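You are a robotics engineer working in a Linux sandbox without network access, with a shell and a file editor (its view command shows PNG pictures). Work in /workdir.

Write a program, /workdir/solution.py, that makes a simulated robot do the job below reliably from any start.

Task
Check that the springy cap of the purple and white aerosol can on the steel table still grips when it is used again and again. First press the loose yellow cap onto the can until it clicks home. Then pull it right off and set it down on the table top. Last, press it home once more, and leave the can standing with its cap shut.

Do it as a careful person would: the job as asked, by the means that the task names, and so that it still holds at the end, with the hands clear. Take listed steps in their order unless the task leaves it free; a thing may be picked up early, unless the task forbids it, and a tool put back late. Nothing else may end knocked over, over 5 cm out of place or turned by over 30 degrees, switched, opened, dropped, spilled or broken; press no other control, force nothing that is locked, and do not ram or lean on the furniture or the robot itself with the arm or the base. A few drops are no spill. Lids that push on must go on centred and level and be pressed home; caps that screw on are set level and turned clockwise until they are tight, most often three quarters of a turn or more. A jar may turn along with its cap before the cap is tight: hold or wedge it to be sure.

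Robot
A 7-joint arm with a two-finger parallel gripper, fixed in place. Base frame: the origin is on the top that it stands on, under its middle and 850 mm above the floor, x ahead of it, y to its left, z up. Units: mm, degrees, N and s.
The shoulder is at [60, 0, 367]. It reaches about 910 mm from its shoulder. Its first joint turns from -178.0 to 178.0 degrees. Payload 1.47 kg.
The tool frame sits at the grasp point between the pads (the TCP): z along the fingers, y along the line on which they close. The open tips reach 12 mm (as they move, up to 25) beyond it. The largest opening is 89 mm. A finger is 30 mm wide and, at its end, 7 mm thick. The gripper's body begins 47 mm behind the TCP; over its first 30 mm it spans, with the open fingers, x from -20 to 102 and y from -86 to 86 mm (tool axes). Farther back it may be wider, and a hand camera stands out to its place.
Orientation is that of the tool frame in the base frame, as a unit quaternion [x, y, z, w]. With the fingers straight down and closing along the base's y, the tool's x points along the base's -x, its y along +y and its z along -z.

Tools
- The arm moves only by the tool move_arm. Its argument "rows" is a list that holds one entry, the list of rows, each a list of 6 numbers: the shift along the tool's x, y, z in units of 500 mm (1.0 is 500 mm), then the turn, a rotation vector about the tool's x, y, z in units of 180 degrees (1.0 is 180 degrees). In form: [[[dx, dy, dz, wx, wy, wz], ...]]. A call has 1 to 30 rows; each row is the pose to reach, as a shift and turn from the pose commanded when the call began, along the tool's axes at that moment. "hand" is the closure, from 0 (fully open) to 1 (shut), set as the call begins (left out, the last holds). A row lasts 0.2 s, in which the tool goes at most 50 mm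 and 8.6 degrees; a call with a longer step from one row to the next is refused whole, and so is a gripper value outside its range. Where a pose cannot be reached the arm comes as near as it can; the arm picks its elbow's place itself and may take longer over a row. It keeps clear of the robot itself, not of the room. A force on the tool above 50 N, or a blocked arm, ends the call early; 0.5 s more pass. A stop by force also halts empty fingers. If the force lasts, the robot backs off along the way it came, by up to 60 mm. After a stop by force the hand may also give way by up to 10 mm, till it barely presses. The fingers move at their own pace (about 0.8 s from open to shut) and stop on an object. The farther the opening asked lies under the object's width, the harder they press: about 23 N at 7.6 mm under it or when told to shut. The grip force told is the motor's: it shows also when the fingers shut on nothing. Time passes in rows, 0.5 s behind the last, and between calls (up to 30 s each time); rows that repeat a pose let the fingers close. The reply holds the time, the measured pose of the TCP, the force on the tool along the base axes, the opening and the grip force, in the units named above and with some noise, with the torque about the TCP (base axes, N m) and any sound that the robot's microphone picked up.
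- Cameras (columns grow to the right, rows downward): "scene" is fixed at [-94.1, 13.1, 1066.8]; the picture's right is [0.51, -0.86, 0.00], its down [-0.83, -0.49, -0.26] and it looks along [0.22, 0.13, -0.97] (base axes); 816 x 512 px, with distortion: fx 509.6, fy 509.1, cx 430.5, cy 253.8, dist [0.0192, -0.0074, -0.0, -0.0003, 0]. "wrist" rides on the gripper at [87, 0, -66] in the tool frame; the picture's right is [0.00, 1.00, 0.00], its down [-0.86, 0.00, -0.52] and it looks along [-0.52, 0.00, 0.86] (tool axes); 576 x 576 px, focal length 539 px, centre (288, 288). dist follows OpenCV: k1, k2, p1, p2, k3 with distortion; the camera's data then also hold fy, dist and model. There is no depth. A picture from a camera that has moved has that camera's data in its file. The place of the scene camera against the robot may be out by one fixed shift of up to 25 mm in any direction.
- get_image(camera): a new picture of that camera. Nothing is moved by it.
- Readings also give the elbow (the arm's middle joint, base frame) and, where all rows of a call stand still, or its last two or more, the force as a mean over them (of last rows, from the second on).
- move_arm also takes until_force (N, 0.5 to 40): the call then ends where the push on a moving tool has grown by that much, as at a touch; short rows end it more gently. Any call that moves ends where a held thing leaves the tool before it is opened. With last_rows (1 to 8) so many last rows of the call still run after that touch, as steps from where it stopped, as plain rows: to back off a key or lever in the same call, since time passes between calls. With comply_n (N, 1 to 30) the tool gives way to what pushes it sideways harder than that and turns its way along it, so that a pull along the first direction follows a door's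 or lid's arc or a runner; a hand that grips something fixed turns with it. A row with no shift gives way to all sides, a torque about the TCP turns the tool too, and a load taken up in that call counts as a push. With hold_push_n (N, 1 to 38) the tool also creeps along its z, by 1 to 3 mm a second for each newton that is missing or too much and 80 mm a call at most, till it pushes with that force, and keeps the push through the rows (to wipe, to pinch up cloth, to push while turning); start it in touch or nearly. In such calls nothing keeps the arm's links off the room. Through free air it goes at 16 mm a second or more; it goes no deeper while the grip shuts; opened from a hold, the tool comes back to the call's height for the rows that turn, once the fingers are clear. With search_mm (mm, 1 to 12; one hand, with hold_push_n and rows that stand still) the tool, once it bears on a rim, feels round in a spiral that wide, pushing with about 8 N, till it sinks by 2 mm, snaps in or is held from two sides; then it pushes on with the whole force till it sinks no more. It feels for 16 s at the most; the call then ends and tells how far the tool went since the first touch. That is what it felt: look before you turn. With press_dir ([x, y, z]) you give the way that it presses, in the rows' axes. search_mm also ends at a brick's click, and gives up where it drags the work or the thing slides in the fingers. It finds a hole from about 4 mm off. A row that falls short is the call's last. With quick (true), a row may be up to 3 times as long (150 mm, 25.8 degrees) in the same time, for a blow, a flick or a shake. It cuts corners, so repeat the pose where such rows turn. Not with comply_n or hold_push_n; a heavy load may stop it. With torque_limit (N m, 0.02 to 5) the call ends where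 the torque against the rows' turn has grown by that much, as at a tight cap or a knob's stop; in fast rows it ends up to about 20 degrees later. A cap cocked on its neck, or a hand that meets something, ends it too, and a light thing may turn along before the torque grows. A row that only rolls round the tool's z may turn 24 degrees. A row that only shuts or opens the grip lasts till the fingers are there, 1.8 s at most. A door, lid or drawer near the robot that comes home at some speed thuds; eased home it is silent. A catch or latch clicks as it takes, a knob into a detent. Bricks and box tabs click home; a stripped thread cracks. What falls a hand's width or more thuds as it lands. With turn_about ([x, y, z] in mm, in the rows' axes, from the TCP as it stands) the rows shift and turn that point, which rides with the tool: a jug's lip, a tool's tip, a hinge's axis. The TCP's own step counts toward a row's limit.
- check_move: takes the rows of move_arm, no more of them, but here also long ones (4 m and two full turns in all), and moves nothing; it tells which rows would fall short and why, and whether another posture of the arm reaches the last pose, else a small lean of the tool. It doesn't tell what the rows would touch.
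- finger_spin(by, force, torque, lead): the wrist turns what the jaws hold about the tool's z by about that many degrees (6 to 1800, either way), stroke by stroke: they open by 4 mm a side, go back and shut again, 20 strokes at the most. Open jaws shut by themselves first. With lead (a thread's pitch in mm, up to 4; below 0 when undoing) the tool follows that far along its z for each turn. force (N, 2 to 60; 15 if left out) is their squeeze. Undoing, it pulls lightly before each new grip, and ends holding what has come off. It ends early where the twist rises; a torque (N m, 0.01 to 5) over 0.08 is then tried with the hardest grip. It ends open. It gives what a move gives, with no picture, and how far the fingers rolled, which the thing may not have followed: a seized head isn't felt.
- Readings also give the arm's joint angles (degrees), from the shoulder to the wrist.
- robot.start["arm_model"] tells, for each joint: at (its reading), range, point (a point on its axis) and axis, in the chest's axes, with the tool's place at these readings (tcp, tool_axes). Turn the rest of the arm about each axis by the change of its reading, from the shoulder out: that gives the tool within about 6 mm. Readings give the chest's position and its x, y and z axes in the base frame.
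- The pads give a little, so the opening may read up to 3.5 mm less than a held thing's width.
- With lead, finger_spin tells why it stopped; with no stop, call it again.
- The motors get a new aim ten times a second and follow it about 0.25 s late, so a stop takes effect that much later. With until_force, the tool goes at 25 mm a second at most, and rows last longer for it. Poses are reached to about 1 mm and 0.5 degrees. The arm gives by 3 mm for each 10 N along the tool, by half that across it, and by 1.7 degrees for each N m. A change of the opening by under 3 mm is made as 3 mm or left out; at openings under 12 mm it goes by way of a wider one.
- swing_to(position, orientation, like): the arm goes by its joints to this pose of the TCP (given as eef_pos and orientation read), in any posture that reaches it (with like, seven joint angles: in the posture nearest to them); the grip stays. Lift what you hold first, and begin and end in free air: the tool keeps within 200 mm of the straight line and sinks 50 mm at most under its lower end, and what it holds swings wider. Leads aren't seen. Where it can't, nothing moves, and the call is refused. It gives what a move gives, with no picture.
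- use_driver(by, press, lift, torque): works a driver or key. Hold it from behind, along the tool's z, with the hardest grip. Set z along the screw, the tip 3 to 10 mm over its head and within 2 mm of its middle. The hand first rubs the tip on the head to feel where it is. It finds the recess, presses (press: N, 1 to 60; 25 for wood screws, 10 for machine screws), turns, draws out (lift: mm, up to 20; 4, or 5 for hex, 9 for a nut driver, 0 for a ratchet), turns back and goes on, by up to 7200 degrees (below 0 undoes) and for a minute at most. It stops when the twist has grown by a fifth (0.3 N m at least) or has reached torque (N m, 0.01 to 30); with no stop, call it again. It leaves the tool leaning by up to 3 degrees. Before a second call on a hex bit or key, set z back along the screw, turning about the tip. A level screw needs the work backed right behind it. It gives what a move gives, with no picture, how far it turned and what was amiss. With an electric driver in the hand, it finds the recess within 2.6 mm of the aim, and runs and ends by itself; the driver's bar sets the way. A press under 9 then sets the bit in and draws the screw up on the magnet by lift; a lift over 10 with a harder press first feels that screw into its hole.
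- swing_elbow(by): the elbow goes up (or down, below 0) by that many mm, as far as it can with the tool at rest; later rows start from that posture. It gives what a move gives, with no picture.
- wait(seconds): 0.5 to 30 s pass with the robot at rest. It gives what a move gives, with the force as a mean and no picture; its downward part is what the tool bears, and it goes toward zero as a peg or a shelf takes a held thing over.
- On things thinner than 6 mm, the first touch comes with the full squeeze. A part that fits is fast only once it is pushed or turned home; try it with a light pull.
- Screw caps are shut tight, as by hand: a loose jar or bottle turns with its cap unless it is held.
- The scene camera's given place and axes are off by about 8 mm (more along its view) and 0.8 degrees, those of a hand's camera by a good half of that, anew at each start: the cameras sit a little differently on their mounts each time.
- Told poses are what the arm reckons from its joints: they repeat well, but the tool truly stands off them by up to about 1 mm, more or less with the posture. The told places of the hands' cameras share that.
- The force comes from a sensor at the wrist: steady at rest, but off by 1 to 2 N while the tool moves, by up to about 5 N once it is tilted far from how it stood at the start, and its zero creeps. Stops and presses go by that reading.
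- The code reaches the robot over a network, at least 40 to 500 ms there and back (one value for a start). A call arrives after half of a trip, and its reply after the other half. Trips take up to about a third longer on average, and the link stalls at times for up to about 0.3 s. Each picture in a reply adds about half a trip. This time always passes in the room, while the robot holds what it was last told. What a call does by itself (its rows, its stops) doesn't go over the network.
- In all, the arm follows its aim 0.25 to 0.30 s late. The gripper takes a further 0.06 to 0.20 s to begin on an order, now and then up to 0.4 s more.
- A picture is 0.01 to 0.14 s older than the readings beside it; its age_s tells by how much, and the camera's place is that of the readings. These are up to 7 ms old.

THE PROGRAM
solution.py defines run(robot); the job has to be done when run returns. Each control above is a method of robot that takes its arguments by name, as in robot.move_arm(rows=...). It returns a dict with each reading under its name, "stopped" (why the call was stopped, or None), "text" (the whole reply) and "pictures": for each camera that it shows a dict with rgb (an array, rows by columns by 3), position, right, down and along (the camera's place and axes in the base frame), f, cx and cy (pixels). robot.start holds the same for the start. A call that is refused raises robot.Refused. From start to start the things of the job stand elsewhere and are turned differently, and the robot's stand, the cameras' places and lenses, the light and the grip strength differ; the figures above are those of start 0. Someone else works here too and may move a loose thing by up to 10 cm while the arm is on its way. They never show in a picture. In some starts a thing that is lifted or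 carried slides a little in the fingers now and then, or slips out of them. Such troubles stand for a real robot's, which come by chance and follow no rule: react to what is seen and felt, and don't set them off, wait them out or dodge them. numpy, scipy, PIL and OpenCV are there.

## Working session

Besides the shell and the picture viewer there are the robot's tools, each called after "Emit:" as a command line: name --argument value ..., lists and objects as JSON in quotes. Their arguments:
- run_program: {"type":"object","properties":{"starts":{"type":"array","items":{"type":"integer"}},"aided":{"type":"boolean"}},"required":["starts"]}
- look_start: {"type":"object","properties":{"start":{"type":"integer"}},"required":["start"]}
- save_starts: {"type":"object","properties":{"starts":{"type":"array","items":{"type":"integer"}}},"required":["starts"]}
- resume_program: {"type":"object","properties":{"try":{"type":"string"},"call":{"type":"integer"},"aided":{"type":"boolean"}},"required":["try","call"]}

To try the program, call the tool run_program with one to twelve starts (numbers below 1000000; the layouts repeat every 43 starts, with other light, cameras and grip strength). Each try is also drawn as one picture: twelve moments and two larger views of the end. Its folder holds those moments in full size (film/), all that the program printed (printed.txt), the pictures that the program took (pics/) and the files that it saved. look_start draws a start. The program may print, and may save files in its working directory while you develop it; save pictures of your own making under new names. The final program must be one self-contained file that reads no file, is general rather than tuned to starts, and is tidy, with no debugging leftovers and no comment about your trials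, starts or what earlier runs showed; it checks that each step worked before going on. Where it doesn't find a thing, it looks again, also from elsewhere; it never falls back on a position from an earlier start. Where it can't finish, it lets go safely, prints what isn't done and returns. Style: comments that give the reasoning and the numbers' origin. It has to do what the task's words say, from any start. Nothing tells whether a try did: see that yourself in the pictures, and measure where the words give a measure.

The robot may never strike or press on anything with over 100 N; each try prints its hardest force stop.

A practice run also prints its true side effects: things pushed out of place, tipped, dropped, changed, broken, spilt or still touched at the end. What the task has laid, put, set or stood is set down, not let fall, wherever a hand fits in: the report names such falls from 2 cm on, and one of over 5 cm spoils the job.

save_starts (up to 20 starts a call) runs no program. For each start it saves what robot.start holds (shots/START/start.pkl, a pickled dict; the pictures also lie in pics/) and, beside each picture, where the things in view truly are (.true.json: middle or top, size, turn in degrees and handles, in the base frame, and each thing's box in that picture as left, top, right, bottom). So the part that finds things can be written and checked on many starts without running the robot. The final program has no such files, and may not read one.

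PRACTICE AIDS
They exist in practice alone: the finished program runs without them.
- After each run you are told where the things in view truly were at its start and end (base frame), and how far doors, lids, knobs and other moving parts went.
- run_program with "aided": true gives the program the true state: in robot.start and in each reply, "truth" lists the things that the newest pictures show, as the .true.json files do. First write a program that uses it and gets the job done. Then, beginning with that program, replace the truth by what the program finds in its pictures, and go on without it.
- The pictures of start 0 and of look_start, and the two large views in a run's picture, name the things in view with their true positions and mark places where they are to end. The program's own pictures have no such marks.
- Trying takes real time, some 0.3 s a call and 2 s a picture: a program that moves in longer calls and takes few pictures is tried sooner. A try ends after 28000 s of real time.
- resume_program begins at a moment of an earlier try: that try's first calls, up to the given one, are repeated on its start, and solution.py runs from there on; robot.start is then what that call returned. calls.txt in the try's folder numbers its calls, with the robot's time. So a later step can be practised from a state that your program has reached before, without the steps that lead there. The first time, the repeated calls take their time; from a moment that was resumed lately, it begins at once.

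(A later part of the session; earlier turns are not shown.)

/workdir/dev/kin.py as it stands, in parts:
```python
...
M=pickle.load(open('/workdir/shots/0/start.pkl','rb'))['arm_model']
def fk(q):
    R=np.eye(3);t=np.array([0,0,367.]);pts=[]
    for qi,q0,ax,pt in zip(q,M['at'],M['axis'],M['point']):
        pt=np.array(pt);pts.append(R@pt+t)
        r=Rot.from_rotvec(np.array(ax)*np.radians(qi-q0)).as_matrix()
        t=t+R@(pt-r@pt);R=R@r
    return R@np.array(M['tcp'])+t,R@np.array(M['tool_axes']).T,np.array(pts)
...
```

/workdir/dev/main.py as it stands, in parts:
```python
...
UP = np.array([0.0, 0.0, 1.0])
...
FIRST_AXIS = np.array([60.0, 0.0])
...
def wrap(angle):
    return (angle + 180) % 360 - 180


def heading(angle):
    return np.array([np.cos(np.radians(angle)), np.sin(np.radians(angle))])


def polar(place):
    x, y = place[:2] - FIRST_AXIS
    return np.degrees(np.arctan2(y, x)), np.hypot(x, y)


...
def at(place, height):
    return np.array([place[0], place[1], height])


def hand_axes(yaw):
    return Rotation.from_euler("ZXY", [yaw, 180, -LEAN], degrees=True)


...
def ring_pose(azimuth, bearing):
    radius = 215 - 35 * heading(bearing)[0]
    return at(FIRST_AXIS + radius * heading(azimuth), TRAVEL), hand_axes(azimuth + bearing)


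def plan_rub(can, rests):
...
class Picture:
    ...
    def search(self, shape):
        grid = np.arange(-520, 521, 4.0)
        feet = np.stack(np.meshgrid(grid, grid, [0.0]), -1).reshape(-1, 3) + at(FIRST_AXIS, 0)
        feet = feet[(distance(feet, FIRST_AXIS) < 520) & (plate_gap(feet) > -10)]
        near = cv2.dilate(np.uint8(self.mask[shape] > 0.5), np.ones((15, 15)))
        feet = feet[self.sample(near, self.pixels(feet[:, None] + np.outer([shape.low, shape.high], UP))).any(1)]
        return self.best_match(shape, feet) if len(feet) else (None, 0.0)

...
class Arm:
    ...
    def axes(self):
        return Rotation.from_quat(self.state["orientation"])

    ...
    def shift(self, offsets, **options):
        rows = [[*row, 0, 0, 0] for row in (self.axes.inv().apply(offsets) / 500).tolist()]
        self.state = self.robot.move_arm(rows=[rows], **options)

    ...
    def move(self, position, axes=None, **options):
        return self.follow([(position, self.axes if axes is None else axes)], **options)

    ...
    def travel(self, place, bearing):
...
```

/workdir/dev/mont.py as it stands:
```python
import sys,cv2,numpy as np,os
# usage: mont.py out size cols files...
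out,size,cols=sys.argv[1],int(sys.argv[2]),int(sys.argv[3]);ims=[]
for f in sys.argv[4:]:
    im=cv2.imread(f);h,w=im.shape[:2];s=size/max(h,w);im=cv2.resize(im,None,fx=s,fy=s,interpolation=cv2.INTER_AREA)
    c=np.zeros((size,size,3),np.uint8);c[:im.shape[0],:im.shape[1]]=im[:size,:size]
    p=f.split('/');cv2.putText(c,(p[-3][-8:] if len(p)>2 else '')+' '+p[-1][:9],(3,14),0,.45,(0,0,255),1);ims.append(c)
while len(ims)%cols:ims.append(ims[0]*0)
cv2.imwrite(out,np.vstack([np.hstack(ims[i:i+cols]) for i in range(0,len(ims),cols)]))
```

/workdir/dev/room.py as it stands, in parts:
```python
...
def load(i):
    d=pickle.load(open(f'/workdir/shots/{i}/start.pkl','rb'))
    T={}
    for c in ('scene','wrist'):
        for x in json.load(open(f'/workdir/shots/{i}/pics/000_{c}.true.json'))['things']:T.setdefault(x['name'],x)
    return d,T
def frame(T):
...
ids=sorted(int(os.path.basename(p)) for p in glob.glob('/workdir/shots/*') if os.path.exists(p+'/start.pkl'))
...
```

Emit:
resume_program --try "039_start35" --call 5

```text
start 35: the program ran to its end; ended at 35 s after 14 calls; force stops 0; side effects: none; picture: runs/041_start35/film.png
truly, at the start (base frame, mm): aerosol can middle [78.0, -189.0, 115.0], turned -157.0 degrees; white hand towel middle [428.0, -205.0, 272.0], its own corners [[492.0, -140.0, 73.0], [367.0, -277.0, 75.0], [366.0, -281.0, 106.0], [500.0, -147.0, 107.0]], 5% lying open; nail brush middle [354.0, -212.0, 15.0], turned -135.0 degrees; lid middle [304.0, -92.0, 30.0], turned -135.0 degrees
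truly, at the end (base frame, mm): aerosol can middle [78.0, -189.0, 115.0], turned -157.0 degrees; steel side table top [189.0, -52.0, 0.0], turned -135.0 degrees; lid middle [304.0, -92.0, 30.0], turned -135.0 degrees; white hand towel middle [428.0, -205.0, 272.0], its own corners [[492.0, -140.0, 73.0], [367.0, -277.0, 75.0], [366.0, -281.0, 106.0], [500.0, -147.0, 107.0]], 5% lying open
truly, parts that move: lever of the door to the golf den turns from 0 (shut) to 40 (open) degrees: -0 at the start, -0 to -0 on the way, -0 at the end
all short: row 1, 2 (row 1: the arm would meet the robot's body; short by 75.0 mm and 0.0 degrees; another posture of the arm reaches the last pose)
elbow 12.9 [298.4 -88.4 340. ] -130 [-80. -67.  34. 154.  43.  90.  85.] [43.9, 253.0, 523.9] None ['out of reach, approached as far as the arm can: row 1']
would fall short: row 1, 2 (row 1: the arm would meet the robot's body; short by 65.0 mm and 0.0 degrees; another posture of the arm reaches the last pose)
down 14.8 [298.9 -88.4 206.1] -130 [-76. -60.  54. 170.  62.  68.  79.] [42.0, 241.9, 540.1] None ["out of reach, approached as far as the arm can: row 5 (row 5: the arm would meet the robot's body; short by 32.0 mm and 0.0 degrees)"]
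down 15.7 [298.8 -88.4 205.9] -130 [-76. -60.  54. 170.  63.  68.  79.] [40.9, 241.9, 540.0] None ["out of reach, approached as far as the arm can: row 1 (row 1: the arm would meet the robot's body; short by 35.0 mm and 0.0 degrees)"]
up 17.2 [297.7 -88.4 339.5] -130 [-79. -66.  33. 154.  42.  89.  85.] [40.4, 252.0, 524.0] None []
ring 21.1 [ 150.6 -155.7  340.1] 0 [-85. -54.  18. 152.  11.  92. -16.] [57.0, 207.2, 581.3] None []
elbow 22.0 [ 150.7 -155.6  340.2] 0 [-85. -54.  18. 152.  11.  92. -16.] [57.0, 207.2, 581.3] None ['out of reach, approached as far as the arm can: row 1']
ring 28.8 [241.   80.  339.4] 63 [ -61. -105.   42.  148.   42.  120. -128.] [-50.9, 273.0, 329.1] None ["out of reach, approached as far as the arm can: row 23 (row 23: the arm would meet the robot's body; short by 6.0 mm and 3.0 degrees)"]
elbow 29.8 [241.1  79.7 339.3] 63 [ -61. -105.   42.  148.   42.  120. -128.] [-51.0, 274.3, 329.0] None ['out of reach, approached as far as the arm can: row 1']
ring 31.7 [217.8 131.5 340.8] 75 [ -59. -116.   36.  147.   46.  130. -150.] [-59.0, 257.9, 278.1] None ["out of reach, approached as far as the arm can: row 6 (row 6: the arm would meet the robot's body; short by 8.0 mm and 4.0 degrees)"]
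elbow 32.7 [217.9 131.3 340.8] 75 [ -59. -116.   36.  147.   46.  130. -150.] [-58.0, 258.1, 278.0] None ['out of reach, approached as far as the arm can: row 1']
ring 34.0 [218.7 125.5 339.9] 69 [ -60. -115.   37.  146.   45.  129. -144.] [-55.9, 261.2, 282.9] None ["out of reach, approached as far as the arm can: row 3 (row 3: the arm would meet the robot's body; short by 6.0 mm and 7.0 degrees)"]
elbow 35.0 [218.7 125.4 339.8] 69 [ -60. -115.   37.  147.   45.  129. -144.] [-55.9, 261.2, 282.9] None ['out of reach, approached as far as the arm can: row 1']
```

```bash
cd /workdir/dev; cat > t7.py <<'EOF'
from room import load,frame,ids
from main import *
np.set_printoptions(precision=0,suppress=True,linewidth=200)
for i in ids[:42]:
    d,T=load(i);o,R,a=frame(T);can=np.array(T['aerosol can']['centre'][:2]);f=lambda p:(p[...,:2]-o)@R
    via,spot,n=plan_rub(can,[o,can]);J=f(FIRST_AXIS)
    print('%2d'%i,'cap',np.array(polar(o)),'can',np.array(polar(can)),'spot',np.array(polar(spot)),'start',np.array(polar(np.array(d['eef_pos']))),round(d['eef_pos'][2]),np.array(d['joint angles'])[[0,1,2,6]],'wall az %.0f d %.0f'%(wrap(a+90),220-J[1]),'tow',np.array(polar(o+R@[-7,140])),'cam',np.array(d['pictures']['scene']['position']))
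EOF
python t7.py; cd ..; grep -h travel runs/039_start{10,22}/printed.txt runs/038_start1/printed.txt | awk '{$3="";print}' | sed -E 's/F \[[^]]*\]//' | cut -c1-120 | head -60
```

```text
 0 cap [ 91. 269.] can [ 53. 234.] spot [ 60. 213.] start [ 22. 357.] 452 [  61.  -28.  -30. -145.] wall az 45 d 408 tow [ 76. 384.] cam [ -94.   13. 1067.]
 1 cap [-31. 245.] can [-96. 227.] spot [-100.  167.] start [-34. 348.] 468 [-42. -25.   6. 143.] wall az -45 d 458 tow [-35. 383.] cam [ 162. -278. 1058.]
 2 cap [ 84. 306.] can [ 58. 208.] spot [ 58. 206.] start [15. 93.] 188 [  9. -58.   6.  -9.] wall az 45 d 458 tow [ 73. 427.] cam [ -14.  417. 1048.]
 3 cap [ 76. 277.] can [ 33. 407.] spot [ 50. 167.] start [ 50. 279.] 370 [  41.  -40.    7. -135.] wall az 45 d 458 tow [ 67. 406.] cam [ 176.   12. 1065.]
 4 cap [-31. 245.] can [-79. 242.] spot [-75. 171.] start [-25. 337.] 381 [-32. -28.   6. 152.] wall az -45 d 458 tow [-35. 383.] cam [  -8. -244. 1051.]
 5 cap [ 24. 242.] can [-38. 209.] spot [-48. 161.] start [ 35. 341.] 425 [  54.  -28.  -15. -138.] wall az 0 d 440 tow [ 17. 376.] cam [ 243.  464. 1356.]
 6 cap [ 91. 269.] can [ 49. 309.] spot [ 60. 213.] start [ 73. 297.] 462 [  64.  -35.    6. -111.] wall az 45 d 407 tow [ 76. 384.] cam [ 118.   33. 1066.]
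 7 cap [ 84. 306.] can [ 44. 203.] spot [ 53. 180.] start [ 60. 358.] 435 [  52.  -24.    6. -122.] wall az 45 d 458 tow [ 73. 427.] cam [-340.  381. 1349.]
 8 cap [-82. 283.] can [-96. 171.] spot [-97. 166.] start [-83. 346.] 427 [-90. -26.   6.  94.] wall az -90 d 500 tow [-84. 423.] cam [-269. -130. 1025.]
 9 cap [ 76. 277.] can [ 26. 328.] spot [ 46. 156.] start [ 84. 389.] 471 [ 77. -17.   6. -98.] wall az 45 d 458 tow [ 67. 406.] cam [ 102.  195. 1075.]
10 cap [-82. 283.] can [-80. 192.] spot [-78. 169.] start [-54. 364.] 416 [-59. -22.   4. 125.] wall az -90 d 500 tow [-84. 423.] cam [ 142. -273. 1078.]
11 cap [ 76. 277.] can [ 58. 259.] spot [ 57. 200.] start [ 17. 345.] 372 [  85.  -47.  -50. -130.] wall az 45 d 457 tow [ 67. 406.] cam [-184.  -47. 1008.]
12 cap [ 31. 197.] can [-15. 317.] spot [-44. 150.] start [-29. 356.] 383 [-40. -24.   9. 147.] wall az 0 d 390 tow [ 19. 328.] cam [ 167.  229. 1055.]
13 cap [  0. 220.] can [-76. 200.] spot [-75. 171.] start [-42. 453.] 440 [-29.  -5. -13. 138.] wall az 0 d 440 tow [  1. 360.] cam [-121. -248. 1014.]
14 cap [  0. 220.] can [-58. 207.] spot [-69. 177.] start [-15. 334.] 403 [-33. -30.  14. 158.] wall az 0 d 440 tow [  1. 360.] cam [ -61. -309. 1011.]
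15 cap [-69. 247.] can [-99. 195.] spot [-100.  167.] start [-90. 315.] 341 [-96. -32.   5.  88.] wall az -90 d 450 tow [-75. 383.] cam [ 236.  -32. 1072.]
16 cap [ 13. 226.] can [-47. 207.] spot [-48. 161.] start [-28. 409.] 387 [-49. -14.  19. 148.] wall az 0 d 440 tow [  9. 364.] cam [-700. -540.  889.]
17 cap [ 76. 277.] can [ 37. 338.] spot [ 53. 180.] start [ 15. 335.] 378 [  76.  -44.  -45. -135.] wall az 45 d 457 tow [ 67. 406.] cam [  78.   40. 1074.]
18 cap [  0. 220.] can [-78. 226.] spot [-75. 171.] start [-81. 436.] 444 [-83.  -8.   2.  99.] wall az 0 d 440 tow [  1. 360.] cam [ 310.  164. 1059.]
19 cap [ 76. 277.] can [ 48. 255.] spot [ 56. 193.] start [ 42. 345.] 461 [  44.  -25.   -2. -137.] wall az 45 d 457 tow [ 67. 406.] cam [ -71.  172. 1418.]
20 cap [ 76. 277.] can [ 31. 419.] spot [ 48. 161.] start [ -1. 332.] 396 [  81.  -62.  -50. -136.] wall az 45 d 458 tow [ 67. 406.] cam [ 236.   22. 1100.]
21 cap [-55. 242.] can [-88. 222.] spot [-89. 165.] start [-109.  479.] 408 [-109.   -0.    0.   71.] wall az -45 d 458 tow [-50. 380.] cam [ 249. -132. 1065.]
22 cap [ 30. 197.] can [-25. 240.] spot [-46. 156.] start [  2. 260.] 465 [  57.  -53.  -30. -146.] wall az 0 d 390 tow [ 19. 328.] cam [ -44.  231. 1048.]
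23 cap [-55. 241.] can [-98. 227.] spot [-102.  169.] start [-54. 281.] 438 [-62. -39.   6. 122.] wall az -45 d 458 tow [-50. 379.] cam [-162.   -3. 1040.]
24 cap [-55. 241.] can [-92. 185.] spot [-91. 165.] start [-44. 347.] 463 [-34. -25.  -8. 139.] wall az -45 d 458 tow [-50. 379.] cam [-211.  -45. 1033.]
25 cap [ 24. 242.] can [-23. 211.] spot [-44. 150.] start [ 43. 405.] 420 [  37.  -14.    5. -138.] wall az 0 d 440 tow [ 17. 376.] cam [ 353.  -59. 1054.]
26 cap [ 66. 255.] can [ 35. 353.] spot [ 48. 161.] start [ 67. 292.] 390 [  59.  -37.    6. -117.] wall az 45 d 458 tow [ 60. 390.] cam [  84.   26. 1079.]
27 cap [ 66. 255.] can [ 35. 406.] spot [ 48. 161.] start [ 70. 367.] 430 [  63.  -22.    6. -112.] wall az 45 d 458 tow [ 60. 390.] cam [ 331.  133. 1053.]
28 cap [ 84. 306.] can [ 36. 278.] spot [ 52. 174.] start [ 79. 349.] 469 [  70.  -25.    7. -104.] wall az 45 d 458 tow [ 73. 427.] cam [ 131.  128. 1071.]
29 cap [  0. 220.] can [-64. 213.] spot [-69. 177.] start [-34. 430.] 382 [-46.  -9.  10. 144.] wall az 0 d 440 tow [  1. 360.] cam [  86. -284. 1042.]
30 cap [ 30. 197.] can [-25. 308.] spot [-46. 156.] start [  2. 260.] 464 [  57.  -53.  -30. -146.] wall az 0 d 390 tow [ 19. 328.] cam [-144.   68. 1043.]
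31 cap [ 84. 306.] can [ 50. 323.] spot [ 60. 213.] start [ 36. 341.] 380 [  52.  -28.  -13. -138.] wall az 45 d 458 tow [ 73. 427.] cam [  86.  323. 1069.]
32 cap [-31. 244.] can [-79. 190.] spot [-78. 169.] start [-97. 322.] 428 [-104.  -31.    5.   80.] wall az -45 d 457 tow [-35. 383.] cam [ 301. -168. 1062.]
33 cap [ 76. 277.] can [ 35. 341.] spot [ 52. 174.] start [ 10. 386.] 401 [  86.  -41.  -56. -140.] wall az 45 d 457 tow [ 67. 406.] cam [  63.   47. 1089.]
34 cap [-31. 245.] can [-68. 185.] spot [-69. 177.] start [ -6. 336.] 415 [  70.  -54.  -48. -148.] wall az -45 d 458 tow [-35. 383.] cam [ 144.  114. 1055.]
35 cap [-21. 261.] can [-85. 190.] spot [-83. 166.] start [-45. 346.] 367 [-51. -26.   5. 133.] wall az -45 d 458 tow [-28. 395.] cam [ 138. -207. 1058.]
36 cap [  0. 220.] can [-66. 239.] spot [-69. 177.] start [  8. 332.] 440 [  77.  -48.  -44. -139.] wall az 0 d 440 tow [  1. 360.] cam [ 247.  251. 1014.]
37 cap [ 13. 226.] can [-15. 180.] spot [-44. 150.] start [-22. 406.] 361 [-46. -14.  21. 153.] wall az 0 d 440 tow [  9. 364.] cam [  15. -215. 1040.]
38 cap [-55. 242.] can [-100.  216.] spot [-102.  169.] start [-76. 410.] 456 [-80. -13.   4. 103.] wall az -45 d 458 tow [-50. 380.] cam [-237.  -54. 1022.]
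40 cap [ 30. 197.] can [-17. 298.] spot [-44. 150.] start [ 16. 263.] 465 [  66.  -50.  -28. -136.] wall az 0 d 390 tow [ 19. 328.] cam [-109.   53. 1051.]
41 cap [-72. 294.] can [-105.  195.] spot [-107.  173.] start [-124.  468.] 419 [-126.   -2.    2.   56.] wall az -90 d 500 tow [-77. 431.] cam [ 190. -275. 1064.]
42 cap [-27. 196.] can [-67. 211.] spot [-69. 177.] start [-92. 389.] 391 [-96. -17.   4.  87.] wall az -45 d 407 tow [-34. 334.] cam [ 194.  154. 1052.]
2 t5  [ 71.5 -214.1 339.9]  w 88.8 [-104 -54 3 156 14 82 72]
5 t13  [ 102.6 -279.8 340.8]  w 88.8 [-88 -28 6 139 2 80 -3]
14 t34  [ 92.1 -188.5 340.2]  w 56.8 [-88 -49 6 152 4 89 -4]
135 t300  [ 96.4 -156.8 339.7]  w 64.4 [-87 -56 7 155 5 93 -6]
136 t302  [ 98.2 -275.9 340. ]  w 64.4 [-92 -29 8 140 3 80 -4]
145 t325  [ 96.7 -275.5 340.1]  w 88.8 [-93 -29 9 140 3 81 -4]
146 t326  [ 94.3 -269.5 339.9]  w 88.8 [-93 -30 9 140 4 81 -4]
155 t348  [ 96.9 -161.5 340.6]  w 56.0 [-90 -55 8 154 6 93 -7]
168 t369  [ 98.1 -155.6 340. ]  w 88.4 [-89 -57 8 155 6 93 -6]
169 t374  [ -30.5 -195.3 339.5]  w 88.4 [-136 -54 6 156 17 82 69]
171 t380  [ 100.3 -161.1 340.3]  w 88.4 [-88 -55 9 154 5 93 -8]
2 t5  [267.7 53.2 340. ]  w 89.0 [ 34 -54 -5 156 -16 82 -70]
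4 t8  [140.8 199. 340.1]  w 89.0 [ 65 -56 12 157 -2 79 -86]
7 t15  [224.6 101.9 340. ]  w 89.0 [ 17 -48 11 151 6 89 -9]
16 t35  [ 269.6 -100. 340.5]  w 56.0 [ 7 -51 -16 153 -23 83 -63]
23 t40  [281.6 -93.7 339.3]  w 56.3 [ 8 -47 -12 152 -24 82 -59]
24 t42  [275. -6.5 340.4]  w 56.0 [ 20 -54 -7 156 -17 82 -69]
26 t44  [276.3 -95.1 339.2]  w 56.3 [ 8 -50 -15 153 -23 82 -63]
62 t94  [ 169.7 -111.5 339.6]  w 65.3 [-18 -60 -18 155 -12 96 18]
63 t98  [235.1 102.9 340.6]  w 65.3 [ 24 -45 5 150 3 87 -4]
72 t118  [233.1 104.1 339.2]  w 89.0 [ 22 -46 7 151 4 87 -5]
73 t119  [233. 104.9 340.1]  w 89.0 [ 22 -46 7 150 4 87 -6]
82 t140  [ 174.7 -112.9 339.5]  w 56.0 [-19 -59 -18 155 -12 95 17]
2 t6  [ 70.8 -213.7 339.7]  w 88.8 [-111 -55 8 156 18 83 68]
4 t9  [ 201.5 -163.2 340.4]  w 88.8 [-90 -57 20 154 27 88 57]
6 t12  [ -63.3 -175.2 339.9]  w 88.8 [-133 -54 -3 156 9 80 78]
9 t18  [ 269.7 -124.7 339.8]  w 88.8 [-81 -54 29 151 32 88 53]
18 t38  [ 32.5 -224.5 340.2]  w 56.8 [-111 -47 2 152 12 81 55]
28 t49  [ 31.8 -229. 339.7]  w 66.0 [-112 -46 4 152 13 81 59]
63 t85  [ 39.4 -189.2 340.2]  w 66.0 [-99 -50 -2 152 3 88 23]
64 t88  [ 266.7 -131.2 339.9]  w 66.0 [-84 -54 30 150 34 89 52]
73 t108  [ 265.8 -133.9 339.9]  w 88.8 [-82 -53 28 151 32 87 53]
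74 t108  [ 268.8 -128.5 340.4]  w 88.8 [-81 -54 28 151 32 87 54]
83 t128  [ 65.4 -173.7 339.4]  w 56.4 [-94 -54 0 154 4 90 21]
93 t139  [ 72.8 -165. 340.4]  w 65.7 [-92 -56 0 155 4 92 20]
114 t166  [ 39.5 -185.4 339.7]  w 65.7 [-96 -50 -2 152 1 89 13]
115 t166  [ 38.3 -185.7 340.9]  w 65.7 [-96 -49 -3 152 1 89 13]
```

```bash
cd /workdir; cat > dev/e4.py <<'EOF'

np.set_printoptions(precision=1, suppress=True, linewidth=200)
def run(robot):
    arm = Arm(robot); p = arm.position
    def show(tag):
        s = arm.state; print(tag, s['time'], arm.position, round(arm.bearing), np.round(s['joint angles']), s['elbow'], s['stopped'], [l for l in s['text'].split('\n') if 'reach' in l or 'elbow' in l and ':' not in l[:7]])
    show('s')
    inward = np.array([0, 1., 0])
    for adv in (6, 4, 4):
        rows = [inward * adv * t for t in (1 / 3, 2 / 3, 1)]
        rows += [rows[-1] + UP * z for z in (*np.linspace(1.25, 10, 8), 10, 10)]
        print(robot.check_move(rows=[[[*row, 0, 0, 0] for row in (arm.axes.inv().apply(rows) / 500).tolist()]])['text'])
        arm.shift(rows); show('rub')
        arm.move(p); show('back')
    arm.state = robot.swing_elbow(by=-20); show('elbow')
    arm.shift(rows); show('rub')
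EOF
cat dev/main.py dev/e4.py > solution.py
```

```text
(no output)
```

Emit:
resume_program --try "039_start10" --call 42

```text
start 10: the program ran to its end; ended at 111 s after 11 calls; force stops 0; side effects: tile foam can was pushed out of place; tile foam can/cap is still touched; picture: runs/042_start10/film.png
truly, at the start (base frame, mm): aerosol can middle [94.0, -189.0, 115.0], turned 151.0 degrees; white hand towel middle [108.0, -448.0, 272.0], its own corners [[198.0, -447.0, 73.0], [13.0, -456.0, 75.0], [10.0, -458.0, 107.0], [198.0, -457.0, 107.0]], 5% lying open; lid middle [100.0, -280.0, 30.0], turned -180.0 degrees; cold lever of the sink tap middle [606.0, -383.0, 138.0], turned to 0.0 degrees (shut 0.0, open 80.0)
truly, at the end (base frame, mm): aerosol can middle [97.0, -161.0, 128.0], turned 152.0 degrees; steel side table top [47.0, -170.0, 0.0], turned -180.0 degrees; lid middle [96.0, -161.0, 243.0], turned 179.0 degrees; white hand towel middle [108.0, -448.0, 272.0], its own corners [[198.0, -447.0, 73.0], [13.0, -456.0, 75.0], [10.0, -458.0, 107.0], [198.0, -457.0, 107.0]], 5% lying open; nail brush middle [50.0, -400.0, 15.0], turned -180.0 degrees
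truly, parts that move: cold lever of the sink tap turns from 0 (shut) to 80 (open) degrees: 0 at the start, 0 to 0 on the way, 0 at the end
s 92.5 [  96.1 -165.   237.5] -1 [-86. -50.   8. 169.   6.  73.  -5.] [53.0, 191.9, 594.8] None []
every row is in reach
rub 94.6 [  96.3 -159.   237.1] -1 [-85. -52.   8. 170.   6.  74.  -5.] [51.0, 198.9, 587.8] stopped in row 5: the arm was blocked (arm near the robot's body); the commanded pose is now the measured one []
back 95.7 [  96.4 -165.7  238. ] -1 [-86. -50.   8. 169.   6.  73.  -5.] [52.0, 190.9, 595.0] None []
every row is in reach
rub 99.6 [  96.6 -161.   247.7] -1 [-85. -52.   8. 168.   6.  76.  -4.] [50.1, 199.2, 587.9] None []
back 100.7 [  96.6 -160.7  248.2] -1 [-85. -52.   8. 168.   6.  76.  -4.] [49.9, 199.8, 587.0] stopped in row 1: the arm was blocked (arm near the robot's body); the commanded pose is now the measured one []
every row is in reach
rub 104.6 [  96.6 -157.7  257.9] -2 [-86. -54.   8. 168.   6.  79.  -5.] [53.2, 208.0, 580.0] None []
back 105.8 [  95.6 -164.1  237.2] -1 [-86. -50.   9. 169.   6.  73.  -5.] [55.1, 193.1, 594.0] None []
elbow 107.2 [  95.6 -164.1  237.3] -1 [-104.  -54.   26.  169.   19.   76.  -18.] [131.8, 200.0, 575.0] None []
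rub 110.8 [  96.3 -159.9  246.9] -1 [-104.  -57.   26.  168.   19.   79.  -18.] [134.1, 207.9, 567.1] None []
```

```bash
cd /workdir; cat runs/042_start10/printed.txt; cd dev; python - <<'EOF'
from kin import *
for q in ([-85,-54,18,152,11,92,-16],[-80,-67,34,154,43,90,85],[-76,-60,54,170,62,68,79],[-61,-105,42,148,42,120,-128],[-18,-60,-18,155,-12,96,18],[-87,-56,7,155,5,93,-6],[-42,-25,6,120,0,90,143],[-33,-30,14,130,0,90,158],[-81,-54,29,151,32,88,53]):
    P,R,pts=fk(np.array(q,float));print(q,'tcp',P,'elbow',pts[3],'wrist',pts[5])
print(np.array(M['point']),np.array(M['axis']).round(2).tolist(),M['at'])
EOF
```

```text
s 92.5 [  96.1 -165.   237.5] -1 [-86. -50.   8. 169.   6.  73.  -5.] [53.0, 191.9, 594.8] None []
every row is in reach
rub 94.6 [  96.3 -159.   237.1] -1 [-85. -52.   8. 170.   6.  74.  -5.] [51.0, 198.9, 587.8] stopped in row 5: the arm was blocked (arm near the robot's body); the commanded pose is now the measured one []
back 95.7 [  96.4 -165.7  238. ] -1 [-86. -50.   8. 169.   6.  73.  -5.] [52.0, 190.9, 595.0] None []
every row is in reach
rub 99.6 [  96.6 -161.   247.7] -1 [-85. -52.   8. 168.   6.  76.  -4.] [50.1, 199.2, 587.9] None []
back 100.7 [  96.6 -160.7  248.2] -1 [-85. -52.   8. 168.   6.  76.  -4.] [49.9, 199.8, 587.0] stopped in row 1: the arm was blocked (arm near the robot's body); the commanded pose is now the measured one []
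every row is in reach
rub 104.6 [  96.6 -157.7  257.9] -2 [-86. -54.   8. 168.   6.  79.  -5.] [53.2, 208.0, 580.0] None []
back 105.8 [  95.6 -164.1  237.2] -1 [-86. -50.   9. 169.   6.  73.  -5.] [55.1, 193.1, 594.0] None []
elbow 107.2 [  95.6 -164.1  237.3] -1 [-104.  -54.   26.  169.   19.   76.  -18.] [131.8, 200.0, 575.0] None []
rub 110.8 [  96.3 -159.9  246.9] -1 [-104.  -57.   26.  168.   19.   79.  -18.] [134.1, 207.9, 567.1] None []
[-85, -54, 18, 152, 11, 92, -16] tcp [ 149. -158.  343.] elbow [ 58. 208. 580.] wrist [ 159. -128.  600.]
[-80, -67, 34, 154, 43, 90, 85] tcp [299. -88. 340.] elbow [ 45. 254. 522.] wrist [222. -43. 582.]
[-76, -60, 54, 170, 62, 68, 79] tcp [293. -91. 202.] elbow [ 44. 242. 540.] wrist [228. -43. 447.]
[-61, -105, 42, 148, 42, 120, -128] tcp [241.  84. 339.] elbow [-51. 273. 329.] wrist [187. 185. 571.]
[-18, -60, -18, 155, -12, 96, 18] tcp [ 170. -109.  338.] elbow [-163.   55.  557.] wrist [ 143. -114.  595.]
[-87, -56, 7, 155, 5, 93, -6] tcp [  98. -157.  338.] elbow [ 55. 214. 574.] wrist [ 100. -134.  596.]
[-42, -25, 6, 120, 0, 90, 143] tcp [ 324. -191.  449.] elbow [  7.  55. 655.] wrist [ 288. -150.  701.]
[-33, -30, 14, 130, 0, 90, 158] tcp [325. -96. 404.] elbow [-19.  66. 646.] wrist [310. -57. 658.]
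[-81, -54, 29, 151, 32, 88, 53] tcp [ 266. -124.  336.] elbow [ 52. 211. 576.] wrist [216. -99. 588.]
[[  60.    0.    0.]
 [  60.    0.    0.]
 [  -6. -120.  259.]
 [  36.  -97.  280.]
 [ 330.   87.  332.]
 [ 330.   87.  332.]
 [ 392.  131.  234.]] [[0.0, 0.0, 1.0], [-0.87, 0.48, 0.0], [-0.23, -0.41, 0.88], [-0.55, 0.8, 0.23], [0.82, 0.57, -0.07], [-0.58, 0.82, 0.0], [-0.0, -0.0, -1.0]] [61.01, -27.9, -29.81, 118.78, -13.46, 86.06, -144.97]
```

```bash
cd /workdir; cat > dev/e4.py <<'EOF'

import re, time
np.set_printoptions(precision=1, suppress=True, linewidth=200)
def run(robot):
    arm = Arm(robot)
    def chk(poses):
        back = arm.axes.inv()
        rows = [[*back.apply(place - arm.position) / 500, *(back * axes).as_rotvec() / np.pi] for place, axes in poses]
        return robot.check_move(rows=[np.array(rows).tolist()])['text']
    A = arm.state['joint angles'][0] < -44
    arm.travel(ring_pose(-75 if A else -15, 0)[0], 0)
    print(arm.state['joint angles'])
    a0 = polar(arm.position)[0]
    for az in ((-45, -30, -20, -10, 0, 15, 30) if A else (-45, -60, -70, -80, -90, -105)):
        for r in (165, 200, 240, 300):
            out = []
            for b in (-170, -130, -90, -45, 0, 45, 90, 130, 170):
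                if r - 76 + 51 * heading(b)[0] < 110: out.append('   .'); continue
                c = np.clip(b, -90, 90)
                poses = [ring_pose(a0 + t * (az - a0), t * c) for t in (.25, .5, .75, 1)] + [ring_pose(az, b)]
                p = FIRST_AXIS + r * heading(az)
                poses += [(at(p, z), hand_axes(az + b)) for z in (340, 280, 233, 140, 33)]
                t = chk(poses); m = re.search(r'row (\d+): (\w+ \w+)', t)
                out.append('  ok' if not m else ' %2s%s' % (m.group(1), 'j' if 'joint' in m.group(2) else 'b' if 'the arm' in m.group(2) else '?'))
            print('az %4d r %d' % (az, r), ''.join(out))
EOF
cat dev/main.py dev/e4.py > solution.py
```

```text
(no output)
```

Emit:
resume_program --try "039_start10" --call 2

```text
start 10: the program ran to its end; ended at 84 s after 183 calls; force stops 0; side effects: none; picture: runs/043_start10/film.png
truly, at the start (base frame, mm): aerosol can middle [94.0, -189.0, 115.0], turned 151.0 degrees; white hand towel middle [108.0, -448.0, 272.0], its own corners [[198.0, -447.0, 73.0], [13.0, -456.0, 75.0], [10.0, -458.0, 107.0], [198.0, -457.0, 107.0]], 5% lying open; lid middle [100.0, -280.0, 30.0], turned -180.0 degrees; cold lever of the sink tap middle [606.0, -383.0, 138.0], turned to 0.0 degrees (shut 0.0, open 80.0)
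truly, at the end (base frame, mm): aerosol can middle [94.0, -189.0, 115.0], turned 151.0 degrees; white hand towel middle [108.0, -448.0, 272.0], its own corners [[198.0, -447.0, 73.0], [13.0, -456.0, 75.0], [10.0, -458.0, 107.0], [198.0, -457.0, 107.0]], 5% lying open; lid middle [100.0, -280.0, 30.0], turned -180.0 degrees; nail brush middle [50.0, -400.0, 15.0], turned -180.0 degrees
truly, parts that move: cold lever of the sink tap turns from 0 (shut) to 80 (open) degrees: 0 at the start, 0 to 0 on the way, 0 at the end
[-86.2, -51.8, 8.2, 153.0, 5.1, 90.2, -7.4]
az  -45 r 165    .   .   .  9b  9b  9b   .   .   .
az  -45 r 200    .   .  9b  ok  ok  9b  9b   .   .
az  -45 r 240   8b  9b  9b  ok  ok  ok  9b  9b  6b
az  -45 r 300   9b  9b  ok  ok  ok  ok  ok 10b  9b
az  -30 r 165    .   .   .  9b  9b  7b   .   .   .
az  -30 r 200    .   .  9b  9b  9b  9b  9b   .   .
az  -30 r 240   7b  9b  9b  ok  ok 10b  9b  8b  6b
az  -30 r 300   9b  9b  ok  ok  ok  ok  ok  9b  9b
az  -20 r 165    .   .   .  9b  9b  6b   .   .   .
az  -20 r 200    .   .  9b  9b  9b  9b  8b   .   .
az  -20 r 240   7b  9b  9b 10b  ok  9b  9b  5b  6b
az  -20 r 300   9b  9b  ok  ok  ok  ok  ok  5b  9b
az  -10 r 165    .   .   .  9b  9b  6b   .   .   .
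az  -10 r 200    .   .  9b  9b  9b  9b  8b   .   .
az  -10 r 240   6b  9b  9b  9b  ok  9b  9b  5b  6b
az  -10 r 300   9b  9b  ok  ok  ok  ok  ok  5b  9b
az    0 r 165    .   .   .  7b  7b  6b   .   .   .
az    0 r 200    .   .  7b  9b  9b  9b  7b   .   .
az    0 r 240   6b  9b  9b  9b  ok  9b  9b  5b  6b
az    0 r 300   9b  9b  ok  ok  ok  ok  ok  5b  9b
az   15 r 165    .   .   .  6b  7b  6b   .   .   .
az   15 r 200    .   .  6b  9b  9b  9b  6b   .   .
az   15 r 240   6b  9b  9b 10b  ok  9b  8b  5b  6b
az   15 r 300   9b  9b  ok  ok  ok  ok  9b  5b  9b
az   30 r 165    .   .   .  6b  7b  6b   .   .   .
az   30 r 200    .   .  4b  9b  9b  7b  4b   .   .
az   30 r 240   4b  4b  4b  9b  9b  8b  4b  4b  4b
az   30 r 300   4b  4b  4b  ok 10b  9b  4b  4b  4b
```

Emit:
resume_program --try "039_start22" --call 2

```text
start 22: the program ran to its end; ended at 28 s after 157 calls; force stops 0; side effects: none; picture: runs/044_start22/film.png
truly, at the start (base frame, mm): aerosol can middle [277.0, -102.0, 115.0], turned -126.0 degrees; white hand towel middle [398.0, 107.0, 272.0], its own corners [[397.0, 198.0, 73.0], [406.0, 13.0, 75.0], [408.0, 10.0, 107.0], [407.0, 198.0, 107.0]], 5% lying open; lid middle [230.0, 100.0, 30.0], turned -90.0 degrees
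truly, at the end (base frame, mm): aerosol can middle [277.0, -102.0, 115.0], turned -126.0 degrees; steel side table top [120.0, 47.0, 0.0], turned -90.0 degrees; white hand towel middle [398.0, 107.0, 272.0], its own corners [[397.0, 198.0, 73.0], [406.0, 13.0, 75.0], [408.0, 10.0, 107.0], [407.0, 198.0, 107.0]], 5% lying open; lid middle [230.0, 100.0, 30.0], turned -90.0 degrees; nail brush middle [350.0, 50.0, 15.0], turned -90.0 degrees; lever of the door to the golf den middle [295.0, -405.0, 92.0], turned to -0.0 degrees (shut 0.0, open 40.0)
truly, parts that move: lever of the door to the golf den turns from 0 (shut) to 40 (open) degrees: -0 at the start, -0 to -0 on the way, -0 at the end
[-8.8, -50.7, -5.0, 152.7, -2.7, 89.9, 3.6]
az  -45 r 165    .   .   . 10b  ok  ok   .   .   .
az  -45 r 200    .   . 10b  ok  ok  ok  ok   .   .
az  -45 r 240  10b  ok  ok  ok  ok  ok  ok  ok  ok
az  -45 r 300   ok  ok  ok  ok  ok  ok  ok  ok  ok
az  -60 r 165    .   .   . 10b  ok 10b   .   .   .
az  -60 r 200    .   . 10b  ok  ok  ok 10b   .   .
az  -60 r 240  10b  ok  ok  ok  ok  ok  ok  ok 10b
az  -60 r 300   ok  ok  ok  ok  ok  ok  ok  ok  ok
az  -70 r 165    .   .   . 10b  ok 10b   .   .   .
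az  -70 r 200    .   . 10b  ok  ok  ok 10b   .   .
az  -70 r 240  10b  8j  ok  ok  ok  ok  ok  ok 10b
az  -70 r 300   ok  8j  ok  ok  ok  ok  ok  ok  ok
az  -80 r 165    .   .   .  9b  ok 10b   .   .   .
az  -80 r 200    .   .  9b  ok  ok  ok 10b   .   .
az  -80 r 240   9b  8j  ok  ok  ok  ok  ok  ok 10b
az  -80 r 300   ok  8j  ok  ok  ok  ok  ok  ok  ok
az  -90 r 165    .   .   .  9b  ok 10b   .   .   .
az  -90 r 200    .   .  8b  9b  ok  ok 10b   .   .
az  -90 r 240   9b  8j  9b  ok  ok  ok  ok  ok  9b
az  -90 r 300   ok  8j  ok  ok  ok  ok  ok  ok  ok
az -105 r 165    .   .   .  8b  9b  9b   .   .   .
az -105 r 200    .   .  4j  8b  9b  ok 10b   .   .
az -105 r 240   4j  4j  4j  9b  ok  ok  ok  9b  8b
az -105 r 300   4j  4j  4j  ok  ok  ok  ok  ok  9b
```

```bash
cd /workdir; python dev/mont.py dev/m.jpg 816 2 shots/{5,7,16,42}/pics/000_scene.png; cd dev; python - <<'EOF'
from kin import *
for j2 in (-26,):
  for j4 in (60,75,90,105,120,135,150,165):
    for lean in (12,-20,-45):
        j6=180-j4+(-j2)-0-lean if 0 else None
        best=None
        for q6 in np.arange(-90,178,1.):
            P,R,pts=fk(np.array([0,j2,0,j4,0,q6,0.]));a=np.degrees(np.arctan2(-R[0,2],-R[2,2]))
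            if best is None or abs(a-lean)<best[0]:best=(abs(a-lean),q6,P,pts)
        print(j4,lean,'tcp',(best[2]-[60,0,0])[[0,2]],'wrist',(best[3][5]-[60,0,0])[[0,2]],'j7',(best[3][6]-[60,0,0])[[0,2]],end=' | ')
    print()
EOF
```

```text
60 12 tcp [ 69. 723.] wrist [ 46. 981.] j7 [100. 870.] | 60 -20 tcp [202. 775.] wrist [ 46. 981.] j7 [151. 916.] | 60 -45 tcp [274. 860.] wrist [ 46. 981.] j7 [168. 966.] | 
75 12 tcp [150. 679.] wrist [126. 937.] j7 [181. 826.] | 75 -20 tcp [282. 731.] wrist [126. 937.] j7 [231. 871.] | 75 -45 tcp [355. 816.] wrist [126. 937.] j7 [249. 922.] | 
90 12 tcp [216. 616.] wrist [193. 873.] j7 [247. 762.] | 90 -20 tcp [349. 667.] wrist [193. 873.] j7 [297. 808.] | 90 -45 tcp [421. 752.] wrist [193. 873.] j7 [315. 858.] | 
105 12 tcp [263. 538.] wrist [240. 795.] j7 [294. 684.] | 105 -20 tcp [396. 589.] wrist [240. 795.] j7 [345. 730.] | 105 -45 tcp [469. 674.] wrist [240. 795.] j7 [363. 780.] | 
120 12 tcp [289. 450.] wrist [266. 707.] j7 [320. 596.] | 120 -20 tcp [422. 501.] wrist [266. 707.] j7 [370. 642.] | 120 -45 tcp [494. 586.] wrist [266. 707.] j7 [388. 692.] | 
135 12 tcp [291. 358.] wrist [268. 615.] j7 [322. 504.] | 135 -20 tcp [424. 409.] wrist [268. 615.] j7 [372. 550.] | 135 -45 tcp [496. 494.] wrist [268. 615.] j7 [390. 600.] | 
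150 12 tcp [269. 269.] wrist [246. 526.] j7 [300. 415.] | 150 -20 tcp [402. 320.] wrist [246. 526.] j7 [351. 461.] | 150 -45 tcp [474. 405.] wrist [246. 526.] j7 [368. 511.] | 
165 12 tcp [225. 188.] wrist [202. 446.] j7 [256. 335.] | 165 -20 tcp [358. 240.] wrist [202. 446.] j7 [307. 381.] | 165 -45 tcp [430. 325.] wrist [202. 446.] j7 [324. 431.] | 
```

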